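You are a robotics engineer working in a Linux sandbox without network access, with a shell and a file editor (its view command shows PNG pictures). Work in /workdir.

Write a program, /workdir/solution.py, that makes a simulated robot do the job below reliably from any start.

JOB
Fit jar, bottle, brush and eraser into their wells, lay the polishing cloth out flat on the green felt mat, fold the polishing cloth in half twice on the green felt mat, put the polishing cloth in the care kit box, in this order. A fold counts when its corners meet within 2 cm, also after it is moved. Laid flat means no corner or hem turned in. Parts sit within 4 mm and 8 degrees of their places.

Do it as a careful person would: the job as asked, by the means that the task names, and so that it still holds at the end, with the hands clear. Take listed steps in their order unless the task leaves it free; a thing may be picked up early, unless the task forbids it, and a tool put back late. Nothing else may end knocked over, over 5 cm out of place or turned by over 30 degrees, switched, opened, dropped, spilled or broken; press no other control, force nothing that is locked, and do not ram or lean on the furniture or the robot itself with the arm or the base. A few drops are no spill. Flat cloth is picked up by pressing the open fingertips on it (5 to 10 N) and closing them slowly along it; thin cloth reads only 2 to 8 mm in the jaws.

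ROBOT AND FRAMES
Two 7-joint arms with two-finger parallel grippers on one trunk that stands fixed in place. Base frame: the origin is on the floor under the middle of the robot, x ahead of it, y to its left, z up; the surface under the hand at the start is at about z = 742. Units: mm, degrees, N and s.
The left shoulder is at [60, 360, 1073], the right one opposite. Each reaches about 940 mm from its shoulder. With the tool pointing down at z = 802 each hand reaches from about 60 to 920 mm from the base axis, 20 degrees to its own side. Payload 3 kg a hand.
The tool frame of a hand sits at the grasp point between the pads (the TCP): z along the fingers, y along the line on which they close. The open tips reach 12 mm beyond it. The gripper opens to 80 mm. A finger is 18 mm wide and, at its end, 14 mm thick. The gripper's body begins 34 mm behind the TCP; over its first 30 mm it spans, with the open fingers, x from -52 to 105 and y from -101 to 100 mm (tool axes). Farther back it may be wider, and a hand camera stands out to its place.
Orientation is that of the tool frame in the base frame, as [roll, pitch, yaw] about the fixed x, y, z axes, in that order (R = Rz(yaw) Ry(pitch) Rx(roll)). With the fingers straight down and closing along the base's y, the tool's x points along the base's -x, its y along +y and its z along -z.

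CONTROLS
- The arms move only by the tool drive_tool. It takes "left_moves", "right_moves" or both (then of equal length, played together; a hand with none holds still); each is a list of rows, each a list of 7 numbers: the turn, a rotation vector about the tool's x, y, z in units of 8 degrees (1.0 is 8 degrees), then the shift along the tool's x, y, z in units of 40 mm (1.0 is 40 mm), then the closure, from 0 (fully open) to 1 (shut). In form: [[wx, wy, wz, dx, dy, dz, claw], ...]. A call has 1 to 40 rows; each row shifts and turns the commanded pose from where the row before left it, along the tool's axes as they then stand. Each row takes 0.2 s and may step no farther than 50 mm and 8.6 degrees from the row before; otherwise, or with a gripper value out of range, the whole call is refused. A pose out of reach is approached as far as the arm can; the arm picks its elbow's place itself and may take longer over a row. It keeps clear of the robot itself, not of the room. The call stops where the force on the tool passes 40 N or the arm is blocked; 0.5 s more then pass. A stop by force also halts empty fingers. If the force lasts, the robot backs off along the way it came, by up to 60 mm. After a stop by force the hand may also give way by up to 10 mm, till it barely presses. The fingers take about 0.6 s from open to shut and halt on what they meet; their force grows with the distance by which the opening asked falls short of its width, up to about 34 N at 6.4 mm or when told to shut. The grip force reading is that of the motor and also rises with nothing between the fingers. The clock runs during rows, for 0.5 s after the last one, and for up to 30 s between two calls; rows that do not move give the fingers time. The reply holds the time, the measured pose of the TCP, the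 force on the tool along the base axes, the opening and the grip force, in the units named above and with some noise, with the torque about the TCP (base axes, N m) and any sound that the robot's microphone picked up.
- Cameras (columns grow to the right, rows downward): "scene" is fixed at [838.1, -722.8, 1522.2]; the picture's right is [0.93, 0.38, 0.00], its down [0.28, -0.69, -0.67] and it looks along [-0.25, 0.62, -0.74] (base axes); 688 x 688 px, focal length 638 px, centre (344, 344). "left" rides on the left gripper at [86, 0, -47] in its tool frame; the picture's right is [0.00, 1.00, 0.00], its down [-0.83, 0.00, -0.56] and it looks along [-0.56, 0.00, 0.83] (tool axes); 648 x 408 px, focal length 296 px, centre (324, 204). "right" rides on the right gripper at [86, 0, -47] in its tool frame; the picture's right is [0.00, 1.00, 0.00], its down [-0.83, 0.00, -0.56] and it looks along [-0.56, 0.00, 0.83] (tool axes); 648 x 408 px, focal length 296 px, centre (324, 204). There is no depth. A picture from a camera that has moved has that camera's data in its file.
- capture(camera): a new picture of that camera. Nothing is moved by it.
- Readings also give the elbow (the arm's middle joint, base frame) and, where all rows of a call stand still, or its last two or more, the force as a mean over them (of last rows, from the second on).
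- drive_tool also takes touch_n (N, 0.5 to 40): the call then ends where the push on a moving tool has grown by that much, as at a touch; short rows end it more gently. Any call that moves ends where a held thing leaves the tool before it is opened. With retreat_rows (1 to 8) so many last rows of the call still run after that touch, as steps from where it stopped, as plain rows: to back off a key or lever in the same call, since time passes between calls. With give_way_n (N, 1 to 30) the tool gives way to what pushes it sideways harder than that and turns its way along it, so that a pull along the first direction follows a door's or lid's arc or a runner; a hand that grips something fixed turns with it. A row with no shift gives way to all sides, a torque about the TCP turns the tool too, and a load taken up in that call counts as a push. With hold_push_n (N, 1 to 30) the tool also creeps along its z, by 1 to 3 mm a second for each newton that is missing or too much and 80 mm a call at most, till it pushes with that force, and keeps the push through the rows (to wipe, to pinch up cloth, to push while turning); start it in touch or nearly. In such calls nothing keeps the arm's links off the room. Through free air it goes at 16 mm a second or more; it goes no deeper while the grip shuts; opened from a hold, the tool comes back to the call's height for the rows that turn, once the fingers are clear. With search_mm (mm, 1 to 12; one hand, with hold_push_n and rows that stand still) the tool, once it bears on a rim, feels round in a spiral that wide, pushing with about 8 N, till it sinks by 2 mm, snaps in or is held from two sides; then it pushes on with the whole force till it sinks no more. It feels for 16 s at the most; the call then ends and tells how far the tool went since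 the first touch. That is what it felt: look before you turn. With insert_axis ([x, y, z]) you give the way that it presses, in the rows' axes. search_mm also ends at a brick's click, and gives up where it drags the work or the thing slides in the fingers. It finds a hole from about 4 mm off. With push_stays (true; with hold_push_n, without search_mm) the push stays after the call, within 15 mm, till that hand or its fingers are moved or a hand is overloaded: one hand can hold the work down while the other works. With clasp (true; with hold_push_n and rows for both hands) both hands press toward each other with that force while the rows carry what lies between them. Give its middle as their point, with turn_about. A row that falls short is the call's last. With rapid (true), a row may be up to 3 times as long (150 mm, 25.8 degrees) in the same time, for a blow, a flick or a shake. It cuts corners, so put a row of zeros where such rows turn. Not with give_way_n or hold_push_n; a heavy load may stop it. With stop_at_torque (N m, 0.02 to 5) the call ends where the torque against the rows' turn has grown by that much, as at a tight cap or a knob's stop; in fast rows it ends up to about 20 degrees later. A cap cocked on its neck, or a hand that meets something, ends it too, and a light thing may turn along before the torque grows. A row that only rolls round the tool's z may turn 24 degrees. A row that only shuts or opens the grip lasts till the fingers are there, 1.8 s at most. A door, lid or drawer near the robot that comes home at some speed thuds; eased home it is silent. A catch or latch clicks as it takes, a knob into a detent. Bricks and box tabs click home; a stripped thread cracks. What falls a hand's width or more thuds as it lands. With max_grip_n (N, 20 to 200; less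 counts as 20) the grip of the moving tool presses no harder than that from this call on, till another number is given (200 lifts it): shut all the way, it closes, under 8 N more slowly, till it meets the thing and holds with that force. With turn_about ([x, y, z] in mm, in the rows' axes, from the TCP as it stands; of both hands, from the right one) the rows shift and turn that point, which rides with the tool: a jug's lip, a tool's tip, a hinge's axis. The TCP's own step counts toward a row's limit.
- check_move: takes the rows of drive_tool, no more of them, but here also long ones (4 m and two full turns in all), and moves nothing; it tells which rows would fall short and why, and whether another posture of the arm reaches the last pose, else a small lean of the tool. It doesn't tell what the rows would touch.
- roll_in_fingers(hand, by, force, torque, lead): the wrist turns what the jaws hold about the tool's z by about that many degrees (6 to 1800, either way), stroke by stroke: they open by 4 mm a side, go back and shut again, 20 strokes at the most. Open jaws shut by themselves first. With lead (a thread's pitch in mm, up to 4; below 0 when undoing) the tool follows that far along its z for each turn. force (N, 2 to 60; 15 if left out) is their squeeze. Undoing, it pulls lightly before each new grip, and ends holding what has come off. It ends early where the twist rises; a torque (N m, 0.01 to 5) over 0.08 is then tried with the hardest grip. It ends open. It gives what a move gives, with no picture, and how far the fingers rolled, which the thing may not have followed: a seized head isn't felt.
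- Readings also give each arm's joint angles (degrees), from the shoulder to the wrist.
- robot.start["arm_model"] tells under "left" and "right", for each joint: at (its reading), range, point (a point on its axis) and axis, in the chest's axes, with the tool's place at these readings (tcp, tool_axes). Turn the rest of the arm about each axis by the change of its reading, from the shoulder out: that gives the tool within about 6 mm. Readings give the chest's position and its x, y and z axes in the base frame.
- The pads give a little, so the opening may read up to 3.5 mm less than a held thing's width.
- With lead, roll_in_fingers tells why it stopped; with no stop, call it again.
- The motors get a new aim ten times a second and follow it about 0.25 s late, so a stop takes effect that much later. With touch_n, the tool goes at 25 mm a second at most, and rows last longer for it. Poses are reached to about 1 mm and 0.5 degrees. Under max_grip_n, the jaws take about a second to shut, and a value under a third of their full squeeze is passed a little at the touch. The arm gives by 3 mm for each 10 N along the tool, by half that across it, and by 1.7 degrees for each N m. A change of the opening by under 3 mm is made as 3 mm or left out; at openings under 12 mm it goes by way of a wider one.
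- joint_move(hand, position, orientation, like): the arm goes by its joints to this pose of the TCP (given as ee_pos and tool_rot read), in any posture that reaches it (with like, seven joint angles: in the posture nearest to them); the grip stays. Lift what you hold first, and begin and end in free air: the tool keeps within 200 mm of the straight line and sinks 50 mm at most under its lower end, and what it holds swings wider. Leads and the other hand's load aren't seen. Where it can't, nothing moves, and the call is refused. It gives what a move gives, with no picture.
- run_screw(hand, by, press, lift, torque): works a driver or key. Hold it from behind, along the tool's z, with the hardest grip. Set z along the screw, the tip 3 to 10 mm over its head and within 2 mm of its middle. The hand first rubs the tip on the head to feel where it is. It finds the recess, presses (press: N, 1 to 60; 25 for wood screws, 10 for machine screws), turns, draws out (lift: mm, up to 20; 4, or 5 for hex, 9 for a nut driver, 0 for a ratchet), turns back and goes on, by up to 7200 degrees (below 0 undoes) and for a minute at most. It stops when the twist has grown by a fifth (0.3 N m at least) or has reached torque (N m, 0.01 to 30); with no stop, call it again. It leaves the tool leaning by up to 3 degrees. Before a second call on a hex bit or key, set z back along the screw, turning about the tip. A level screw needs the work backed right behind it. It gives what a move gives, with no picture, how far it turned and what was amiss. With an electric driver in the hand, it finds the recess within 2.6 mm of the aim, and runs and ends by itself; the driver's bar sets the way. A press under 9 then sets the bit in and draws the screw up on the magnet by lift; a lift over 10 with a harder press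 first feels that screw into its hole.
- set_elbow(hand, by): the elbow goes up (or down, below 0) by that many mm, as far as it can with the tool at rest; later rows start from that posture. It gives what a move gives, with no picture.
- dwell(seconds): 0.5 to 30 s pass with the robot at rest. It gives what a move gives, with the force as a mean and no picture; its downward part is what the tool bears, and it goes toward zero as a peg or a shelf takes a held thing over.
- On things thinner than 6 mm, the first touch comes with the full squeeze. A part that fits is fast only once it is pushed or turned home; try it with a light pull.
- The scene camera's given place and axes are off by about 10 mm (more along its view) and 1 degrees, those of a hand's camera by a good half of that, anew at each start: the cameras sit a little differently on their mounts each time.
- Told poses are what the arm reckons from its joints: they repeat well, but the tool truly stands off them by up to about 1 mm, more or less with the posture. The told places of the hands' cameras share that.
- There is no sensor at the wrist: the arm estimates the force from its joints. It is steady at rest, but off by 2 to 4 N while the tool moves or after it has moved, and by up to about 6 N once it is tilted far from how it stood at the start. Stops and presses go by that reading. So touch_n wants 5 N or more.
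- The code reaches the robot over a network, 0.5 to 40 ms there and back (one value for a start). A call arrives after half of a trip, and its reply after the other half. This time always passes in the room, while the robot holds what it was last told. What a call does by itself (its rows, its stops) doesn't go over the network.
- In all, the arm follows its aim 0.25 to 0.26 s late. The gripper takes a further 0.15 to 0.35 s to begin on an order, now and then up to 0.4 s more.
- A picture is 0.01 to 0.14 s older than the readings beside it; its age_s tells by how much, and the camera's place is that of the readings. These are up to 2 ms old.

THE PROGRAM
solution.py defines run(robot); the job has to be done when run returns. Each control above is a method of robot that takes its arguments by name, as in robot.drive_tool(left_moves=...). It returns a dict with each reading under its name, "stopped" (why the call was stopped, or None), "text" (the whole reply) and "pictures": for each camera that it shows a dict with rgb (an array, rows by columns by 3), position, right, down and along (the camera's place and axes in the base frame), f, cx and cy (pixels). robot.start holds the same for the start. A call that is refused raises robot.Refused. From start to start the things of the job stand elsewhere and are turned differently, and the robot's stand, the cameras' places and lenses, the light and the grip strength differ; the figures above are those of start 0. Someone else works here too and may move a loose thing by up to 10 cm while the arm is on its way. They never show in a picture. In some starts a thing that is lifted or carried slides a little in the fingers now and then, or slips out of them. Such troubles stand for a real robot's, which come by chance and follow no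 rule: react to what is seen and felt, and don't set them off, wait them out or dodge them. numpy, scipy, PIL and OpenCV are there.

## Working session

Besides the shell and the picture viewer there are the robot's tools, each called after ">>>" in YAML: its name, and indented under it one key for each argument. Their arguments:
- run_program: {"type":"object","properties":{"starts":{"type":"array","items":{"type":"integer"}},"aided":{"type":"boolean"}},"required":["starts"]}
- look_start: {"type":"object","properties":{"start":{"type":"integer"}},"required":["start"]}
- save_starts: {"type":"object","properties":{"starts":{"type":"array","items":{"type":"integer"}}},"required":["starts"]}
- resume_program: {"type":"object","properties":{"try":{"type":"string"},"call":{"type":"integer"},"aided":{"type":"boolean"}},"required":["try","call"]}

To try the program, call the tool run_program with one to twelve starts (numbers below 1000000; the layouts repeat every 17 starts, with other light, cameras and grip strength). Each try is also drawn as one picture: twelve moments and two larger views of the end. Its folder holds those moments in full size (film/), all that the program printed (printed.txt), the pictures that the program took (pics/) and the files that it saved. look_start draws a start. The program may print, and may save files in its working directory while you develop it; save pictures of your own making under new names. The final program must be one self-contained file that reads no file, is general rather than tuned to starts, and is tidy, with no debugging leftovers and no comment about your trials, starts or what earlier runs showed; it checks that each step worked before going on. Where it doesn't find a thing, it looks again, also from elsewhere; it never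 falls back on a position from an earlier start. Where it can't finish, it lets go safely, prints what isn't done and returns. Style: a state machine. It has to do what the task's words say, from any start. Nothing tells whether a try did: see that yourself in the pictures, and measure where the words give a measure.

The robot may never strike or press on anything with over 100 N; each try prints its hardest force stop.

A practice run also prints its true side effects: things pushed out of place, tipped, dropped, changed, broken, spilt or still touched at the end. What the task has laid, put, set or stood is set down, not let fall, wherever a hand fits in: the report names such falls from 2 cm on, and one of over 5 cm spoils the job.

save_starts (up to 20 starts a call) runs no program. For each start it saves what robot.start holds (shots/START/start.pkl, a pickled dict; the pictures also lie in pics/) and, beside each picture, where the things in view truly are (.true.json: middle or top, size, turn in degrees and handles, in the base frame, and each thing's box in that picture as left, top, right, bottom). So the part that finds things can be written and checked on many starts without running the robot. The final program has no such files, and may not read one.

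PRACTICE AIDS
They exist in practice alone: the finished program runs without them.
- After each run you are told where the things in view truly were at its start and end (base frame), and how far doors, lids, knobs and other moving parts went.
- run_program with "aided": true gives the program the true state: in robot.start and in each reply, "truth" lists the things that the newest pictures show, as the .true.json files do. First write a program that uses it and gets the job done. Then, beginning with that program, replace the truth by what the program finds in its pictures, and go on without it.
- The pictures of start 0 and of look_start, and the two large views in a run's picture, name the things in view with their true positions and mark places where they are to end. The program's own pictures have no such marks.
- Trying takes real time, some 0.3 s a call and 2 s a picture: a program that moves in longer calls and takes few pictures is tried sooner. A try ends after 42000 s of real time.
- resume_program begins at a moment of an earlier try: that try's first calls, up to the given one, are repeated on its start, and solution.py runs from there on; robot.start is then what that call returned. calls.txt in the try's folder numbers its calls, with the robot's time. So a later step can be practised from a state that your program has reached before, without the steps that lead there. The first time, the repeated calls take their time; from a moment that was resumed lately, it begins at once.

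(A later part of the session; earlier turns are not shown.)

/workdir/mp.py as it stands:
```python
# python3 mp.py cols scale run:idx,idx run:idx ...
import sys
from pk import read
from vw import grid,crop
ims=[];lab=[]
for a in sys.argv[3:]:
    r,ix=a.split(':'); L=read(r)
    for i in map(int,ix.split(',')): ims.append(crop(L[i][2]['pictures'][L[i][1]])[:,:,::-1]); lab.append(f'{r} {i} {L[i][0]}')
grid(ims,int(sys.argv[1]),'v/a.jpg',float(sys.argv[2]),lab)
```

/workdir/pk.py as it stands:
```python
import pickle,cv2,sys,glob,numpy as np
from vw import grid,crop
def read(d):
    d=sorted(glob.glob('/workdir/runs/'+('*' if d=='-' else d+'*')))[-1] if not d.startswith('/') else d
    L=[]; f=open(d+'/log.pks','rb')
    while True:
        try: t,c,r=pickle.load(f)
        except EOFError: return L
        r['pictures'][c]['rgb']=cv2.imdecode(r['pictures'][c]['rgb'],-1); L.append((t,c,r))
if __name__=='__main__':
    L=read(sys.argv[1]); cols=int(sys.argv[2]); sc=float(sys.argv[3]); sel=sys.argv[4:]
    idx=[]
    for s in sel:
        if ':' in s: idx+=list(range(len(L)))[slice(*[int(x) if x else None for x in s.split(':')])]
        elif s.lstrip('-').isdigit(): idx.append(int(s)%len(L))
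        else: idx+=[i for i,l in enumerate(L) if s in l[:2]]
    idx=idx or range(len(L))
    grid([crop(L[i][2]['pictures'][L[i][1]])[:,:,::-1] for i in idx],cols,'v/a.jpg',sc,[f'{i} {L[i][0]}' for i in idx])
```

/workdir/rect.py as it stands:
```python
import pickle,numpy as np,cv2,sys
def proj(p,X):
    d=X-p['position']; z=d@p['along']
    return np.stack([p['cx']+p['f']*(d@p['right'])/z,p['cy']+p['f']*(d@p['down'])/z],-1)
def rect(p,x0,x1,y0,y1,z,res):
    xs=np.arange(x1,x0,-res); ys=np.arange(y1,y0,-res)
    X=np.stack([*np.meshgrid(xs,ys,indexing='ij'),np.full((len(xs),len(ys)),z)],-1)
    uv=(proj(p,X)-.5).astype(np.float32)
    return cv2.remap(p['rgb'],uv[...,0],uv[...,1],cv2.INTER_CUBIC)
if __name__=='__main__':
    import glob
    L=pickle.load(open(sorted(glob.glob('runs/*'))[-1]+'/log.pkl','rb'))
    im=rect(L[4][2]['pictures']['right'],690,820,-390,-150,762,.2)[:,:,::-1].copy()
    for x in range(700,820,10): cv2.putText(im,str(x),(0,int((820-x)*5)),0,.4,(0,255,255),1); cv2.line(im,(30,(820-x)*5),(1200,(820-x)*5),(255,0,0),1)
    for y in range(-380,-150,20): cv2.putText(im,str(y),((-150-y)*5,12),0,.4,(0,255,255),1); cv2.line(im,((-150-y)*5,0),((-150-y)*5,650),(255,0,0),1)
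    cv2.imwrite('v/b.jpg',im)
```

```bash
cd /workdir && for s in 49 50 52; do echo $s; awk '/== fold_twice/,/== turn_packet/' runs/069_start$s/trace.txt | cut -c1-260 | sed -n '11,24p'; done
```

```text
49
#194 pic 45 left fold_twice
     truth care kit box [615, -270, 746]
     truth care kit box [654, -270, 755]
#195 pic 46 right fold_twice
     truth care kit box [615, -270, 746]
     truth care kit box [654, -270, 755]
#196 t=265.4 real 4 n=5   | l [669.5, 76.0, 786.0] [-179.0, 20.3, 87.5] F[0.4, 0.5, -0.2] o57.1 g0 | r [663.1, -22.0, 786.4] [179.3, 20.3, -93.3] F[0.1, 0.2, -0.1] o56.8 g0
#197 t=266.3 real 7 n=2   | l [669.1, 76.5, 761.5] [-179.1, 20.3, 87.5] F[-0.5, 0.3, 0.4] o57.1 g0 | r [662.7, -21.3, 761.0] [179.3, 20.3, -93.2] F[0.8, -0.7, 1.1] o56.8 g0
#198 t=268.2 real 22 n=7   | l [670.3, 75.9, 759.2] [-179.9, 20.2, 87.2] F[-9.0, 2.6, 29.4] o56.8 g0 | r [663.6, -20.6, 758.5] [179.9, 20.4, -93.0] F[-6.5, -2.5, 25.6] o56.8 g0
#199 t=270.5 real 29 n=7 {'max_grip_n': 200} stopped in row 3 (right hand): the held thing left the tool; the commanded pose is now the measured one | l [674.2, 76.0, 759.5] [-180.0, 19.9, 87.2] F[-1.2, 0.3, 4.8] o40.9 g0 | r [667.7, -20.9, 758.9] [180.0, 20.1
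#200 t=271.5 real 11 n=2   | l [673.9, 76.0, 759.1] [179.9, 20.1, 87.0] F[4.9, 1.4, 24.6] o40.6 g0 | r [667.5, -21.0, 758.6] [180.0, 20.3, -93.0] F[2.7, -1.3, 25.2] o40.3 g0
#201 t=273.8 real 30 n=4 {'max_grip_n': 200} stopped in row 3 (left hand): the held thing left the tool; the commanded pose is now the measured one | l [673.4, 75.4, 759.3] [-180.0, 20.0, 86.9] F[0.6, -0.6, 4.7] o24.4 g0 | r [667.7, -20.9, 759.0] [179.9, 20.3,
#202 t=275.2 real 21 n=2   | l [672.9, 75.2, 758.8] [179.8, 20.1, 86.9] F[0.3, 2.1, 26.9] o24.4 g4 | r [667.3, -21.0, 758.6] [-179.9, 20.5, -92.7] F[4.0, 0.3, 23.8] o25.2 g0
#203 t=276.7 real 20 n=1 {'max_grip_n': 200}  | l [672.8, 74.9, 758.9] [179.9, 20.3, 87.0] F[0.5, 0.8, 27.0] o22.4 g4 | r [666.9, -21.1, 758.6] [179.8, 20.0, -92.9] F[2.5, -0.4, 24.5] o22.4 g5
50
     truth care kit box [654, -370, 755]
#200 pic 51 right fold_twice
     truth care kit box [615, -370, 746]
     truth care kit box [654, -370, 755]
#201 t=268.6 real 5 n=5   | l [670.2, 48.6, 786.2] [-179.4, 19.9, 87.6] F[-0.3, -0.6, 0.4] o58.7 g0 | r [666.3, -49.1, 786.4] [179.0, 19.9, -92.3] F[-1.5, -1.4, 0.0] o56.3 g0
#202 t=269.5 real 5 n=2   | l [670.2, 48.5, 760.6] [-179.4, 20.0, 87.6] F[0.8, 1.0, 2.1] o58.7 g0 | r [666.2, -49.3, 761.8] [179.1, 19.9, -92.3] F[-1.2, -0.6, -0.8] o56.3 g0
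#203 t=271.4 real 19 n=7   | l [671.6, 48.0, 758.8] [-180.0, 20.0, 87.5] F[-6.4, 2.9, 26.1] o55.8 g1 | r [666.8, -49.1, 758.5] [179.9, 19.9, -92.0] F[-9.9, -2.0, 25.5] o55.9 g0
#204 t=273.8 real 29 n=7 {'max_grip_n': 200}  | l [673.1, 47.7, 758.6] [179.9, 19.8, 87.6] F[-0.9, 0.0, 26.5] o23.1 g6 | r [669.7, -48.9, 758.4] [179.9, 19.8, -92.1] F[-0.7, -0.4, 22.6] o23.1 g6
#205 t=275.2 real 16 n=5  stopped in row 4 (right hand): the held thing left the tool; the commanded pose is now the measured one | l [670.8, 48.4, 759.9] [-179.7, 20.0, 87.7] F[1.3, -0.1, 1.8] o21.4 g1 | r [666.7, -49.3, 759.1] [179.3, 19.7, -92.3] F[-0.6, -0
#206 t=276.1 real 9 n=2   | l [670.2, 48.3, 760.3] [-179.2, 20.1, 87.9] F[1.3, 0.2, 0.2] o21.4 g0 | r [666.7, -48.9, 760.4] [179.2, 19.7, -92.3] F[-0.8, -0.9, -1.4] o21.1 g0
#207 t=278.1 real 28 n=1 {'max_grip_n': 20}  | l [670.1, 48.4, 760.7] [-179.2, 20.1, 87.8] F[1.0, 0.2, 0.0] o14.5 g16 | r [666.8, -48.4, 760.6] [179.1, 20.2, -92.3] F[-0.4, -0.4, -1.2] o2.2 g16
#208 t=278.9 real 11 n=1 {'max_grip_n': 20}  | l [670.1, 48.4, 760.7] [-179.2, 20.1, 87.8] F[1.1, 0.3, 0.1] o14.5 g15 | r [666.8, -48.4, 760.6] [179.1, 20.2, -92.3] F[-0.5, -0.4, -1.4] o2.2 g17
#209 t=279.6 real 10 n=1 {'max_grip_n': 20}  | l [670.1, 48.4, 760.7] [-179.2, 20.1, 87.8] F[1.0, 0.2, 0.2] o14.5 g16 | r [666.8, -48.4, 760.6] [179.1, 20.2, -92.3] F[-0.4, -0.4, -1.2] o2.2 g16
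#210 t=280.3 real 9 n=1 {'max_grip_n': 20}  | l [670.1, 48.4, 760.7] [-179.2, 20.1, 87.8] F[1.3, 0.3, 0.2] o14.5 g15 | r [666.8, -48.4, 760.6] [179.1, 20.2, -92.3] F[-0.5, -0.4, -1.3] o2.2 g17
52
#201 pic 50 left fold_twice
     truth care kit box [616, -270, 746]
     truth care kit box [655, -270, 755]
#202 pic 51 right fold_twice
     truth care kit box [616, -270, 746]
     truth care kit box [655, -270, 755]
#203 t=293.1 real 4 n=5   | l [669.9, 78.0, 785.8] [-178.9, 20.2, 88.4] F[-0.6, 0.9, -0.3] o56.9 g0 | r [667.1, -17.6, 786.0] [179.4, 20.4, -91.7] F[1.3, -0.7, 1.0] o56.9 g0
#204 t=294.1 real 7 n=2   | l [670.1, 77.9, 761.1] [-178.9, 20.2, 88.3] F[-0.2, -0.3, -0.1] o56.9 g0 | r [666.9, -17.4, 760.8] [179.4, 20.4, -91.7] F[0.5, -0.5, 2.3] o56.9 g0
#205 t=296.0 real 22 n=7   | l [670.2, 77.8, 758.8] [-179.9, 20.1, 88.0] F[-7.9, 3.5, 28.4] o56.7 g0 | r [667.4, -17.4, 758.3] [180.0, 20.2, -91.5] F[-6.8, -3.1, 28.5] o56.7 g0
#206 t=298.4 real 26 n=7 {'max_grip_n': 200} stopped in row 4 (left hand): the held thing left the tool; the commanded pose is now the measured one | l [674.0, 78.2, 759.3] [179.9, 20.2, 88.2] F[-0.7, 0.9, 3.1] o36.1 g1 | r [671.0, -17.5, 758.6] [-179.9, 20.1,
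#207 t=299.3 real 11 n=2   | l [674.0, 78.0, 758.8] [179.9, 20.1, 87.9] F[-0.3, 3.0, 25.1] o36.1 g0 | r [670.7, -17.8, 758.3] [180.0, 20.4, -91.6] F[6.2, 2.5, 23.4] o35.6 g0
#208 t=301.2 real 16 n=3 {'max_grip_n': 200}  | l [673.9, 77.7, 758.8] [-179.9, 20.0, 87.8] F[0.0, 2.8, 23.9] o22.4 g3 | r [669.7, -17.7, 758.3] [179.9, 20.0, -91.8] F[4.4, 0.1, 23.8] o22.6 g5
#209 t=302.7 real 11 n=5  stopped in row 4 (right hand): the held thing left the tool; the commanded pose is now the measured one | l [671.7, 77.8, 759.8] [-179.5, 20.0, 87.9] F[1.1, 2.1, 1.5] o21.6 g0 | r [667.0, -19.0, 759.1] [179.3, 19.8, -91.9] F[2.1, 0.2,
#210 t=303.6 real 9 n=2   | l [669.6, 78.4, 760.2] [-179.4, 20.0, 87.9] F[1.2, 2.6, 0.0] o21.6 g0 | r [666.9, -19.0, 760.2] [179.2, 19.8, -92.0] F[1.8, -0.3, 1.3] o21.6 g0
```

```bash
cd /workdir && awk '/^# The cloth$/,/^class Job/' runs/068_start39/solution.py > /tmp/c68.py; diff /tmp/c68.py m_cloth.py | head -300
```

```text
0a1
> # ---------------------------------------------------------------------------
7a9
> FIRST_INSET, INSET, DEPTH, ASIDE, PIN_N, CARRY_Z = 18, 20, 38, 0, 4, 812
28,30c30,32
< FIRST_FOLD = Fold(0, 8, 1.2, ((0, 800, 0), (0, 830, 0), (-50, 900, 0)),
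<                   ((-20, 880, 0), (40, 830, 0), (100, 785, 0), (130, 763, 0)))
< SECOND_FOLD = Fold(20, 25, 2.7, ((0, 800, 0), (0, 860, 0), (-45, 898, 4), (-95, 906, 10)),
---
> FIRST_FOLD = Fold(0, 8, 1.2, ((0, 800, 0), (0, 830, 0), (-70, 900, 0)),
>                   ((-65, 887, 5), (-15, 877, 15), (45, 845, 25), (95, 808, 30), (125, 784, 30)))
> SECOND_FOLD = Fold(20, 25, 2.9, ((0, 800, 0), (0, 860, 0), (-45, 898, 4), (-95, 906, 10)),
105a108,120
>     def work_fingers(self, poses_at, goal):
>         """Takes pressed fingers slowly to an opening; poses_at(opening) gives the hands' poses on the way."""
>         arms, hands = self.arms, list(poses_at(goal))
>         for _ in range(8):
>             now = max((arms.opening(hand) for hand in hands), key=lambda opening: abs(opening - goal))
>             if abs(now - goal) < 3:
>                 break
>             gaps = np.linspace(now, goal, 1 + round(abs(now - goal) / 5))[1:]
>             paths = {hand: [poses_at(gap)[hand] for gap in gaps] for hand in hands}
>             if arms.play(paths, dict.fromkeys(hands, gaps), max_grip_n=200):
>                 gaps = {hand: arms.opening(hand) for hand in hands}
>                 arms.move({hand: [poses_at(gaps[hand])[hand]] for hand in hands}, gaps=gaps)
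> 
108d122
<         arms = self.arms
110,112c124,126
<         for _ in range(8):
<             now = max(arms.opening(hand) for hand in poses)
<             if now < GATHERED_GAP + 3:
---
>         self.work_fingers(lambda gap: pressed, GATHERED_GAP)
>         for _ in range(3):
>             if not self.arms.move({hand: [raised(touching(pose), 2)] for hand, pose in poses.items()}, step=4):
114,117d127
<             gaps = np.linspace(now, GATHERED_GAP, 1 + round((now - GATHERED_GAP) / 5))[1:]
<             if arms.play({hand: [pressed[hand]] * len(gaps) for hand in poses}, dict.fromkeys(poses, gaps), max_grip_n=200):
<                 arms.move({hand: [pressed[hand]] for hand in poses}, gaps={hand: arms.opening(hand) for hand in poses})
<         arms.move({hand: [raised(touching(pose), 2)] for hand, pose in poses.items()}, step=4)
119a130,135
>     def unpinch(self, poses, force):
>         """Lets a pinched ridge go and spreads it flat again."""
>         self.arms.set_gap(dict.fromkeys(poses, GATHERED_GAP))
>         pressed = self.bear_down(poses, force)
>         self.work_fingers(lambda gap: pressed, PINCH_GAP)
> 
146,147c162,163
<         lifted = holding()
<         if lifted:
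---
>         held = holding()
>         if held:
150a167
>             arms.set_gap(dict.fromkeys(HANDS, 24))
152,154c169,171
<         held = holding()
<         arms.set_gap(dict.fromkeys(HANDS, 24))
<         away = vec(*heading(yaw) * -0.8 * fold.laying[-1][2] * lifted, 35, 0, 0, 0)
---
>         else:
>             self.unpinch(poses, fold.force)
>         away = vec(*heading(yaw) * -30 * held, 35, 0, 0, 0)
167c184
<         if not cloth.flat:
---
>         if not cloth.spread:
168a186,187
>         if not cloth.flat:
>             return self.free_corner
181c200
<         point = point - heading(facing) * (14 if cloth.share < 0.8 else 20)
---
>         point = point - heading(facing) * FIRST_INSET if bunched else point - heading(facing) * 18
185a205,223
>     def free_corner(self):
>         """Lifts the cloth beside a corner that is turned in, so that it falls free, and lays it down trailing."""
>         _, corner, outward = self.cloth.worst_corner()
>         spot = corner - 43 * heading(outward - 45) - 35 * heading(outward + 45)
>         plan = self.plan_slide(vec(*spot, outward + 45), vec(*spot + 30 * heading(outward), outward + 45))
>         if plan is None:
>             return self.smooth_cloth
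>         hand, first, last = plan
>         self.bring(hand, at_height(first, TRAVEL_Z), PINCH_GAP)
>         if self.cloth_stayed(hand, 8):
>             self.arms.go(hand, raised(first, 45), rest=0)
>             self.pinch({hand: first}, FIRST_FOLD.force)
>             self.arms.go(hand, raised(first, 30), raised(last, 75), step=15, rest=2)
>             self.look(hand)
>             self.arms.go(hand, raised(last, 50), raised(first, 15), raised(first, 2), step=10, rest=0)
>             self.unpinch({hand: first}, FIRST_FOLD.force)
>             self.arms.go(hand, raised(first, 50), step=30, rest=0)
>         return self.study_cloth
> 
211c249,250
<         self.fold(SECOND_FOLD, (near + far) / 2 + 13 * inward, (near + far) / 2 + 110 * inward)
---
>         if not self.fold(SECOND_FOLD, (near + far) / 2 + INSET * inward, (near + far) / 2 + (INSET + 97) * inward):
>             return self.fold_twice
219c258
<         self.slide_cloth(vec(*self.cloth.centre, self.cloth.yaw), vec(tray[0], max(tray[1] + 250, -60), 90))
---
>         self.slide_cloth(vec(*self.cloth.centre, self.cloth.yaw), vec(tray[0], self.box_side + 130, 90))
224c263
<         point, facing = cloth.edge(RIGHT + cloth.yaw)
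---
>         point, facing = cloth.edge(RIGHT + cloth.yaw, -ASIDE)
227c266
<         def at(way, z, lean=0):
---
>         def at(way, z, lean=4):
230c269,270
<         self.bring("right", at(-12, TRAVEL_Z), 34)
---
>         first = at(4 - DEPTH / 2, TRAVEL_Z)
>         self.bring("right", first, DEPTH + 8)
232,237c272,276
<         arms.go("right", at(-12, 790), rest=0)
<         arms.go("right", at(-12, 762), step=8)
<         gaps = np.linspace(34, 14, 5)[1:]
<         arms.play({"right": [at(3 - gap / 2, 762) for gap in gaps]}, {"right": gaps})
<         arms.play({"right": [at(-1, 762)]}, {"right": 0}, max_grip_n=CLOTH_GRIP_N)
<         arms.set_gap({"right": 0})
---
>         arms.go("right", at_height(first, 800), rest=0)
>         height = self.bear_down({"right": first}, PIN_N)["right"][2]
>         self.work_fingers(lambda gap: {"right": at(gap / 2 - DEPTH, height)}, 18)
>         arms.go("right", at(6 - DEPTH, 760), step=4)
>         self.shut_on_cloth(["right"])
241c280
<             return vec(*self.box((TRAY_CENTRE[0], -way, 0))[:2], z, self.box.yaw, 0, 25)
---
>             return vec(*self.box((TRAY_CENTRE[0] - ASIDE, -way, 0))[:2], z, self.box.yaw, 0, 30)
243,246c282,287
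<         arms.go("right", at(0, 790), at(20, 825, 10), over_tray(-65, 825), over_tray(13, 820), over_tray(58, 800),
<                 over_tray(73, 786), step=15)
<         arms.set_gap({"right": 20})
<         arms.go("right", over_tray(88, 820), step=15)
---
>         arms.go("right", at(10 - DEPTH, 785), at(30 - DEPTH, CARRY_Z, 20), over_tray(-65, CARRY_Z), step=15)
>         self.look("right")
>         arms.go("right", over_tray(13, CARRY_Z), over_tray(45, 805), over_tray(60, 790), step=15)
>         self.look("right")
>         arms.set_gap({"right": 24})
>         arms.go("right", over_tray(80, 825), step=15)
253,255d293
< 
< 
< class Job(ClothStates):
```

```bash
cd /workdir && for s in 39 40 41 42 43 44 45 46 47; do echo $s; awk '/== fold_twice/,/== turn_packet/' runs/068_start$s/trace.txt | grep '^#' | grep -v pic | sed -n '7,13p' | sed -e 's/: the held thing left the tool; the commanded pose is now the measured one//' | cut -c1-230; done
```

```text
39
#249 t=316.6 real 16 n=7   | l [671.1, 85.9, 758.6] [179.9, 19.9, 87.1] F[-8.6, 1.7, 27.8] o56.3 g0 | r [665.0, -12.9, 758.0] [179.9, 20.1, -92.8] F[-6.6, -2.5, 27.7] o56.5 g0
#250 t=319.5 real 30 n=7 {'max_grip_n': 200} stopped in row 7 (right hand) | l [674.9, 86.2, 759.1] [179.8, 19.7, 87.3] F[-0.4, 1.1, 2.1] o21.4 g0 | r [668.8, -13.0, 758.6] [-179.9, 20.3, -92.8] F[-0.7, -1.0, 4.4] o20.3 g1
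#251 t=320.4 real 9 n=2   | l [674.7, 86.2, 758.6] [179.8, 20.0, 87.2] F[4.8, 4.1, 24.2] o21.4 g0 | r [668.5, -12.9, 758.2] [-180.0, 20.2, -92.6] F[2.4, -0.8, 22.9] o20.3 g0
#252 t=321.9 real 12 n=5   | l [668.8, 83.5, 759.9] [-179.2, 20.1, 87.2] F[2.6, 2.6, -1.4] o21.4 g0 | r [663.3, -13.2, 760.2] [179.1, 20.1, -92.7] F[0.1, 0.1, 1.2] o20.3 g0
#253 t=324.5 real 25 n=1 {'max_grip_n': 20}  | l [668.6, 83.6, 760.2] [-179.1, 20.1, 87.2] F[2.4, 2.3, -1.7] o3.2 g23 | r [663.7, -13.0, 761.1] [179.2, 20.0, -92.7] F[0.3, 0.5, 2.6] o3.2 g22
#254 t=327.6 real 30 n=13   | l [763.7, 79.6, 905.3] [170.2, 20.2, 87.2] F[0.6, 0.2, -2.2] o3.2 g22 | r [758.7, -17.8, 906.2] [-170.1, 20.0, -92.7] F[-0.1, -0.3, 1.5] o2.9 g20
#256 t=332.2 real 45 n=20   | l [534.2, 90.4, 792.3] [142.4, 20.3, 87.3] F[2.6, 0.7, -0.8] o3.2 g22 | r [529.5, -6.9, 792.4] [-142.1, 20.0, -93.0] F[1.3, 1.8, -0.2] o2.9 g20
40
#189 t=261.1 real 14 n=7   | l [669.1, 58.0, 758.9] [-180.0, 19.9, 88.0] F[-7.4, 2.6, 29.1] o56.8 g0 | r [664.7, -38.3, 758.1] [179.9, 20.1, -91.9] F[-8.7, -2.3, 28.0] o56.3 g0
#190 t=264.0 real 26 n=7 {'max_grip_n': 200} stopped in row 6 (left hand) | l [673.1, 58.8, 759.6] [179.8, 19.9, 87.5] F[1.7, 0.3, 5.1] o27.3 g0 | r [668.4, -38.2, 758.6] [-179.9, 20.1, -91.6] F[-1.0, 0.5, 2.6] o26.2 g0
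#191 t=264.9 real 10 n=2   | l [673.0, 58.7, 759.1] [179.9, 20.0, 87.6] F[6.2, 2.5, 24.6] o27.3 g0 | r [668.3, -38.4, 758.2] [-180.0, 20.3, -91.7] F[3.4, 1.3, 23.3] o26.2 g0
#192 t=266.0 real 13 n=1 {'max_grip_n': 200}  | l [672.1, 58.3, 758.9] [-180.0, 20.2, 87.7] F[4.0, 2.6, 25.3] o20.9 g3 | r [667.5, -38.0, 758.1] [180.0, 19.9, -91.8] F[1.4, 0.9, 24.9] o21.3 g4
#193 t=267.5 real 15 n=5   | l [666.9, 57.4, 760.4] [-178.9, 20.2, 88.1] F[1.3, 0.1, 1.4] o20.2 g0 | r [662.9, -39.6, 759.9] [179.1, 20.1, -92.1] F[0.9, 1.7, 0.3] o20.2 g0
#194 t=269.8 real 32 n=1 {'max_grip_n': 20}  | l [666.8, 57.3, 760.6] [-178.9, 20.2, 88.1] F[1.2, 0.0, 1.0] o3.3 g22 | r [663.3, -39.5, 760.4] [179.2, 20.1, -92.0] F[0.9, 1.8, 1.5] o3.3 g22
#195 t=272.9 real 38 n=13   | l [762.4, 53.9, 905.9] [170.3, 19.9, 88.0] F[-1.1, -1.1, -0.6] o3.3 g22 | r [759.0, -43.1, 906.0] [-170.2, 19.9, -92.3] F[-1.0, -1.1, 0.7] o3.3 g20
41
#194 t=260.9 real 17 n=7   | l [672.6, 61.6, 759.6] [179.8, 20.0, 88.1] F[-8.1, 2.0, 26.1] o56.8 g0 | r [665.6, -35.9, 759.3] [-180.0, 19.9, -91.7] F[-7.0, -3.9, 28.5] o57.0 g0
#195 t=263.5 real 27 n=7 {'max_grip_n': 200} stopped in row 5 (right hand) | l [676.1, 62.2, 760.3] [179.7, 19.9, 87.8] F[1.0, -0.2, 3.7] o28.7 g0 | r [670.4, -36.3, 759.5] [-179.9, 19.9, -91.9] F[0.8, -2.2, 2.5] o29.6 g0
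#196 t=265.0 real 14 n=2   | l [674.6, 61.5, 759.9] [179.7, 19.9, 87.9] F[3.0, 2.7, 25.7] o27.2 g2 | r [670.4, -36.3, 759.1] [-179.9, 20.1, -91.7] F[1.8, -3.4, 25.7] o29.6 g0
#197 t=266.6 real 15 n=2 {'max_grip_n': 200} stopped in row 2 (right hand) | l [675.6, 61.6, 760.0] [179.6, 20.1, 88.0] F[-0.3, 0.6, 5.3] o20.1 g0 | r [671.6, -36.3, 759.6] [-179.9, 20.3, -91.8] F[0.3, -1.6, 4.3] o21.1 g0
#198 t=268.2 real 14 n=2   | l [672.7, 60.8, 759.8] [179.8, 20.1, 88.2] F[-0.6, 1.6, 25.6] o19.2 g0 | r [671.4, -36.3, 759.2] [-179.9, 20.2, -91.7] F[4.5, -1.7, 24.5] o20.9 g0
#199 t=269.8 real 14 n=5   | l [668.3, 60.6, 760.9] [-179.2, 20.1, 88.4] F[0.1, 0.4, 0.8] o20.1 g0 | r [664.6, -35.9, 760.0] [179.1, 20.1, -91.9] F[0.7, -0.3, 0.6] o21.1 g0
#200 t=272.1 real 25 n=1 {'max_grip_n': 20}  | l [667.9, 60.6, 761.3] [-179.2, 20.1, 88.4] F[-0.2, 0.0, 0.3] o3.2 g20 | r [665.0, -35.8, 761.3] [179.1, 20.1, -91.8] F[1.1, -0.1, 2.1] o3.2 g21
42
#191 t=264.8 real 4 n=5   | l [718.7, 81.8, 788.3] [-179.5, 20.1, 88.3] F[2.2, 0.7, -0.5] o57.0 g0 | r [715.8, -16.0, 786.5] [179.5, 19.8, -91.2] F[1.1, -2.4, -0.2] o57.3 g0
#192 t=265.7 real 5 n=2   | l [719.5, 81.9, 763.1] [-179.6, 20.1, 88.3] F[4.0, -0.7, -0.6] o57.0 g0 | r [715.4, -16.2, 761.5] [179.5, 19.8, -91.2] F[0.8, -0.6, 0.1] o57.3 g0
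#193 t=267.6 real 17 n=7   | l [720.0, 82.0, 758.7] [-180.0, 20.1, 88.2] F[-5.4, 2.8, 22.1] o56.8 g0 | r [716.8, -16.0, 758.1] [180.0, 19.9, -91.0] F[-6.5, -2.6, 21.8] o57.3 g0
#194 t=269.9 real 22 n=7 {'max_grip_n': 200} stopped in row 3 (left hand) | l [723.3, 82.2, 759.4] [179.8, 20.0, 88.3] F[1.3, 2.0, 5.1] o38.5 g0 | r [720.8, -15.8, 758.3] [-179.9, 20.1, -91.3] F[1.5, -2.3, 2.7] o39.8 g0
#195 t=270.8 real 8 n=2   | l [722.1, 81.8, 758.9] [180.0, 20.0, 88.2] F[3.1, 2.4, 24.1] o37.0 g2 | r [719.7, -16.0, 758.0] [-179.9, 20.5, -91.5] F[7.6, -2.4, 18.6] o39.5 g0
#196 t=272.8 real 18 n=4 {'max_grip_n': 200} stopped in row 4 (left hand) | l [722.8, 81.7, 759.7] [179.8, 20.0, 88.2] F[2.3, 1.8, 2.3] o22.8 g0 | r [718.8, -14.7, 758.5] [-179.9, 20.4, -91.6] F[0.0, -2.2, 4.5] o20.6 g0
#197 t=273.7 real 9 n=2   | l [722.6, 81.7, 759.2] [180.0, 19.9, 88.5] F[4.5, 1.6, 24.2] o22.3 g0 | r [718.5, -14.9, 758.2] [-180.0, 20.2, -91.4] F[4.4, 0.7, 19.8] o20.4 g1
43
#192 t=257.3 real 21 n=7   | l [674.6, 58.4, 758.6] [-180.0, 20.0, 88.0] F[-7.5, 1.8, 19.9] o56.8 g0 | r [669.8, -38.4, 758.4] [-180.0, 20.1, -91.9] F[-7.1, -0.4, 26.5] o56.4 g0
#193 t=259.6 real 25 n=7 {'max_grip_n': 200}  | l [677.0, 58.5, 758.5] [179.7, 20.3, 88.0] F[-0.8, -0.8, 20.9] o21.8 g4 | r [672.7, -38.1, 758.4] [-179.9, 19.9, -91.8] F[-1.3, 1.2, 25.5] o21.4 g5
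#194 t=261.7 real 21 n=5   | l [673.3, 59.6, 761.3] [-179.4, 20.2, 88.2] F[0.5, 0.1, -1.5] o20.7 g0 | r [668.4, -39.2, 759.8] [179.1, 20.0, -92.0] F[0.6, 2.5, -0.4] o20.1 g0
#195 t=264.0 real 19 n=1 {'max_grip_n': 20}  | l [673.1, 59.5, 762.0] [-179.4, 20.3, 88.3] F[0.3, 0.0, -1.1] o3.1 g19 | r [668.5, -39.1, 760.2] [179.2, 20.0, -92.0] F[0.4, 2.8, -0.3] o3.7 g20
#196 t=267.1 real 29 n=13   | l [767.7, 56.9, 907.4] [170.1, 20.0, 88.0] F[-0.2, -0.6, -2.9] o3.1 g19 | r [763.5, -42.6, 905.3] [-170.1, 20.0, -91.8] F[-1.0, 3.0, -0.2] o3.7 g19
#198 t=274.2 real 76 n=20   | l [537.9, 63.6, 793.4] [142.1, 20.1, 88.3] F[1.9, -2.4, -2.7] o3.1 g18 | r [533.8, -34.9, 791.7] [-142.2, 19.8, -92.1] F[0.0, 3.2, 0.1] o3.7 g20
#199 t=275.3 real 8 n=1   | l [538.3, 64.0, 793.1] [141.8, 20.2, 88.2] F[1.8, -2.3, -4.3] o23.8 g0 | r [533.7, -34.7, 791.8] [-142.2, 19.8, -92.1] F[-0.5, 2.7, -0.4] o23.5 g0
44
#228 t=310.4 real 16 n=7   | l [671.7, 57.9, 758.7] [-180.0, 19.7, 87.5] F[-10.2, 3.5, 30.2] o55.8 g0 | r [666.1, -41.2, 759.2] [-179.9, 20.0, -92.2] F[-8.2, -3.6, 30.3] o55.5 g0
#229 t=313.1 real 30 n=7 {'max_grip_n': 200} stopped in row 7 (left hand) | l [675.0, 57.9, 759.1] [179.7, 19.6, 87.5] F[-0.4, -0.2, 4.2] o19.2 g0 | r [670.5, -40.5, 759.8] [-179.8, 19.9, -92.3] F[-0.7, -1.8, 4.9] o19.8 g1
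#230 t=314.5 real 13 n=2   | l [673.6, 57.5, 758.7] [179.9, 19.9, 87.3] F[1.8, 2.5, 25.4] o19.0 g3 | r [670.1, -40.7, 759.4] [-179.7, 20.3, -92.2] F[6.5, 0.0, 25.9] o19.8 g0
#231 t=316.0 real 13 n=5   | l [668.2, 56.5, 760.3] [-179.0, 20.0, 87.6] F[0.4, 0.2, 2.0] o17.8 g0 | r [663.2, -40.7, 760.5] [179.1, 20.1, -92.5] F[0.0, -0.9, 3.8] o19.5 g0
#232 t=317.6 real 17 n=1 {'max_grip_n': 20}  | l [667.9, 56.4, 760.5] [-179.0, 20.0, 87.6] F[0.2, 0.0, 2.0] o3.0 g26 | r [663.6, -40.0, 762.2] [179.1, 20.1, -92.5] F[-0.6, -1.0, 6.0] o3.5 g26
#233 t=320.7 real 34 n=13   | l [763.3, 52.7, 905.4] [170.3, 20.1, 87.8] F[-1.7, 0.1, -1.3] o3.0 g26 | r [758.8, -45.0, 906.1] [-170.0, 20.0, -92.3] F[-2.8, 0.9, 1.2] o3.5 g26
#235 t=327.0 real 58 n=20   | l [533.2, 62.1, 792.0] [142.3, 19.9, 87.5] F[-0.6, 1.7, -1.2] o3.0 g26 | r [529.0, -34.8, 792.2] [-142.3, 19.9, -92.4] F[-2.1, 1.9, -0.7] o3.5 g26
45
#222 t=310.2 real 19 n=7   | l [668.4, 88.5, 758.6] [-180.0, 19.7, 87.5] F[-6.6, 2.1, 30.8] o55.6 g0 | r [664.2, -8.8, 757.9] [179.7, 20.1, -92.4] F[-7.6, -2.5, 23.4] o56.0 g0
#223 t=312.6 real 22 n=7 {'max_grip_n': 200}  | l [672.0, 88.7, 758.9] [179.9, 19.7, 87.4] F[4.0, -1.1, 26.9] o23.6 g6 | r [665.5, -8.3, 757.8] [179.9, 20.1, -92.3] F[-1.4, -1.0, 22.4] o22.8 g5
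#224 t=314.1 real 18 n=5  stopped in row 4 (right hand) | l [668.4, 88.9, 759.6] [-179.5, 19.6, 87.6] F[1.6, -0.4, 1.7] o21.6 g0 | r [664.1, -8.9, 758.5] [179.4, 19.9, -92.5] F[-0.8, -0.2, 1.8] o21.6 g1
#225 t=316.3 real 22 n=1 {'max_grip_n': 20}  | l [668.5, 88.8, 759.5] [-179.7, 19.6, 87.5] F[0.1, -1.2, 2.5] o2.8 g16 | r [663.9, -8.3, 759.6] [179.6, 20.0, -92.4] F[-1.4, -0.1, 3.0] o3.2 g18
#226 t=319.4 real 31 n=13   | l [762.9, 84.5, 905.6] [169.7, 20.2, 87.6] F[2.1, 1.1, 1.2] o2.8 g16 | r [758.8, -13.1, 906.3] [-170.0, 20.2, -92.1] F[-0.6, -1.0, -0.1] o3.0 g18
#228 t=325.4 real 49 n=20   | l [533.3, 93.3, 792.1] [142.3, 20.2, 87.9] F[1.7, 0.0, 1.8] o2.8 g16 | r [529.8, -4.4, 791.9] [-141.9, 20.0, -92.2] F[-0.9, -0.9, -0.7] o3.0 g17
#229 t=326.6 real 10 n=1   | l [533.2, 93.3, 792.2] [141.8, 20.0, 87.7] F[1.4, 0.5, 2.0] o23.6 g0 | r [529.8, -4.5, 792.0] [-141.9, 20.0, -92.2] F[-0.9, -1.0, -0.9] o24.0 g0
46
#212 t=282.0 real 16 n=7   | l [669.7, 55.2, 759.0] [-180.0, 20.1, 87.9] F[-8.2, 0.4, 21.9] o56.8 g0 | r [664.0, -41.8, 758.6] [180.0, 20.1, -91.7] F[-8.2, -5.2, 28.4] o56.8 g0
#213 t=284.6 real 31 n=7 {'max_grip_n': 200} stopped in row 7 (right hand) | l [673.5, 54.7, 759.5] [179.7, 19.9, 87.8] F[-1.2, -0.6, -0.2] o21.1 g0 | r [667.6, -41.4, 759.3] [180.0, 20.3, -91.6] F[-0.9, -0.6, 2.2] o21.1 g0
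#214 t=285.5 real 10 n=2   | l [672.9, 54.9, 758.9] [179.7, 20.0, 87.9] F[6.3, -2.4, 22.5] o20.8 g0 | r [667.3, -41.5, 758.8] [179.9, 20.1, -91.7] F[-0.6, -1.3, 26.7] o21.1 g1
#215 t=287.0 real 17 n=5   | l [666.3, 55.3, 759.9] [-179.3, 19.9, 88.1] F[0.6, -1.8, 1.1] o21.1 g1 | r [663.1, -41.7, 760.0] [179.1, 19.9, -92.0] F[-1.0, 0.2, -1.0] o21.1 g0
#216 t=289.5 real 22 n=1 {'max_grip_n': 20}  | l [666.0, 55.1, 759.8] [-179.1, 19.9, 88.2] F[-2.1, -1.8, 2.0] o3.6 g22 | r [663.3, -41.5, 760.7] [179.2, 19.9, -91.9] F[-0.5, 1.1, 1.5] o3.6 g22
#217 t=292.6 real 34 n=13   | l [761.1, 52.3, 904.4] [170.3, 20.3, 88.3] F[-0.6, -1.9, -2.1] o3.3 g22 | r [758.3, -44.9, 905.3] [-170.1, 20.0, -92.1] F[0.5, 0.1, 0.4] o3.0 g21
#219 t=299.6 real 76 n=20   | l [531.7, 59.7, 790.9] [142.0, 20.3, 88.3] F[-0.1, -1.3, -2.4] o3.3 g21 | r [528.5, -37.4, 791.8] [-142.2, 20.1, -91.7] F[0.1, 0.6, 1.7] o2.6 g19
47
#182 t=252.1 real 22 n=7   | l [720.4, 57.7, 758.9] [180.0, 19.7, 87.6] F[-10.0, -1.1, 30.5] o56.4 g0 | r [715.4, -40.2, 758.1] [179.9, 20.0, -91.8] F[-9.1, -3.1, 25.1] o56.7 g0
#183 t=254.4 real 20 n=7 {'max_grip_n': 200} stopped in row 3 (right hand) | l [724.0, 57.9, 759.5] [179.9, 19.8, 87.7] F[-1.9, -1.1, 8.1] o40.0 g1 | r [718.9, -40.5, 758.6] [-179.9, 20.0, -92.1] F[-1.6, -1.3, 2.2] o39.1 g0
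#184 t=255.8 real 12 n=2   | l [723.7, 57.9, 759.1] [179.9, 20.0, 87.8] F[1.9, 0.0, 24.9] o40.0 g0 | r [719.0, -40.2, 758.2] [-180.0, 20.2, -92.3] F[-2.1, -4.2, 23.5] o38.1 g4
#185 t=258.4 real 22 n=4 {'max_grip_n': 200} stopped in row 4 (right hand) | l [723.8, 56.4, 759.3] [179.9, 20.2, 87.5] F[-1.4, -0.3, 8.1] o23.2 g1 | r [720.4, -39.4, 758.7] [-180.0, 20.2, -92.0] F[-2.3, -1.7, 3.7] o19.5 g0
#186 t=259.9 real 15 n=2   | l [722.7, 56.7, 759.2] [179.9, 20.2, 87.7] F[0.8, -1.5, 26.2] o23.2 g0 | r [720.2, -39.4, 758.3] [179.9, 20.1, -92.2] F[1.6, -1.5, 22.7] o19.5 g0
#187 t=262.0 real 17 n=5   | l [718.8, 57.9, 761.5] [-179.3, 20.0, 87.9] F[-1.7, -1.0, 2.8] o22.9 g0 | r [714.7, -40.0, 760.0] [179.0, 20.0, -92.4] F[-1.2, -0.8, -0.5] o19.5 g0
#188 t=264.7 real 28 n=1 {'max_grip_n': 20}  | l [718.6, 57.9, 761.9] [-179.3, 20.1, 88.0] F[-1.8, -1.2, 3.0] o3.1 g22 | r [715.0, -39.7, 761.1] [179.0, 19.9, -92.4] F[-2.0, -0.5, 2.4] o3.1 g22
```

```bash
cd /workdir && python3 mp.py 3 0.8 069_start49:44,47,48 069_start50:49,52,55 068_start39:55,58,59 && cat vw.py | head -30
```

```text
import pickle,numpy as np,cv2,sys,glob
from rect import rect
def grid(ims,cols,out,scale=1,labels=None):
    h=max(i.shape[0] for i in ims); w=max(i.shape[1] for i in ims); T=[]
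    for k,i in enumerate(ims):
        c=np.zeros((h,w,3),np.uint8); c[:i.shape[0],:i.shape[1]]=i
        if scale!=1: c=cv2.resize(c,None,fx=scale,fy=scale,interpolation=cv2.INTER_AREA if scale<1 else cv2.INTER_CUBIC)
        if labels: cv2.putText(c,str(labels[k]),(5,14),0,.45,(0,255,255),1)
        T.append(c)
    while len(T)%cols: T.append(T[0]*0)
    cv2.imwrite(out,np.vstack([np.hstack(T[i:i+cols]) for i in range(0,len(T),cols)]))
def crop(p):
    from rect import proj
    if p['rgb'].shape[0]<600: return p['rgb']
    u=proj(p,np.array([[670,20,800.]]))[0]; x=int(np.clip(u[0]-270,0,688-540)); y=int(np.clip(u[1]-170,0,688-340))
    return cv2.resize(p['rgb'][y:y+340,x:x+540],(648,408),interpolation=cv2.INTER_CUBIC)
if __name__=='__main__':
    d=sys.argv[1]
    if d=='-': d=sorted(glob.glob('runs/*'))[-1]
    L=pickle.load(open(d+'/log.pkl','rb'))
    cols=int(sys.argv[2]); sc=float(sys.argv[3]); sel=sys.argv[4:]
    L=[(i,l) for i,l in enumerate(L) if (not sel and l[0]!='start') or l[1] in sel or str(i) in sel]
    grid([crop(l[2]['pictures'][l[1]])[:,:,::-1] for i,l in L],cols,'v/a.jpg',sc,[f'{i} {l[0]}' for i,l in L])
```

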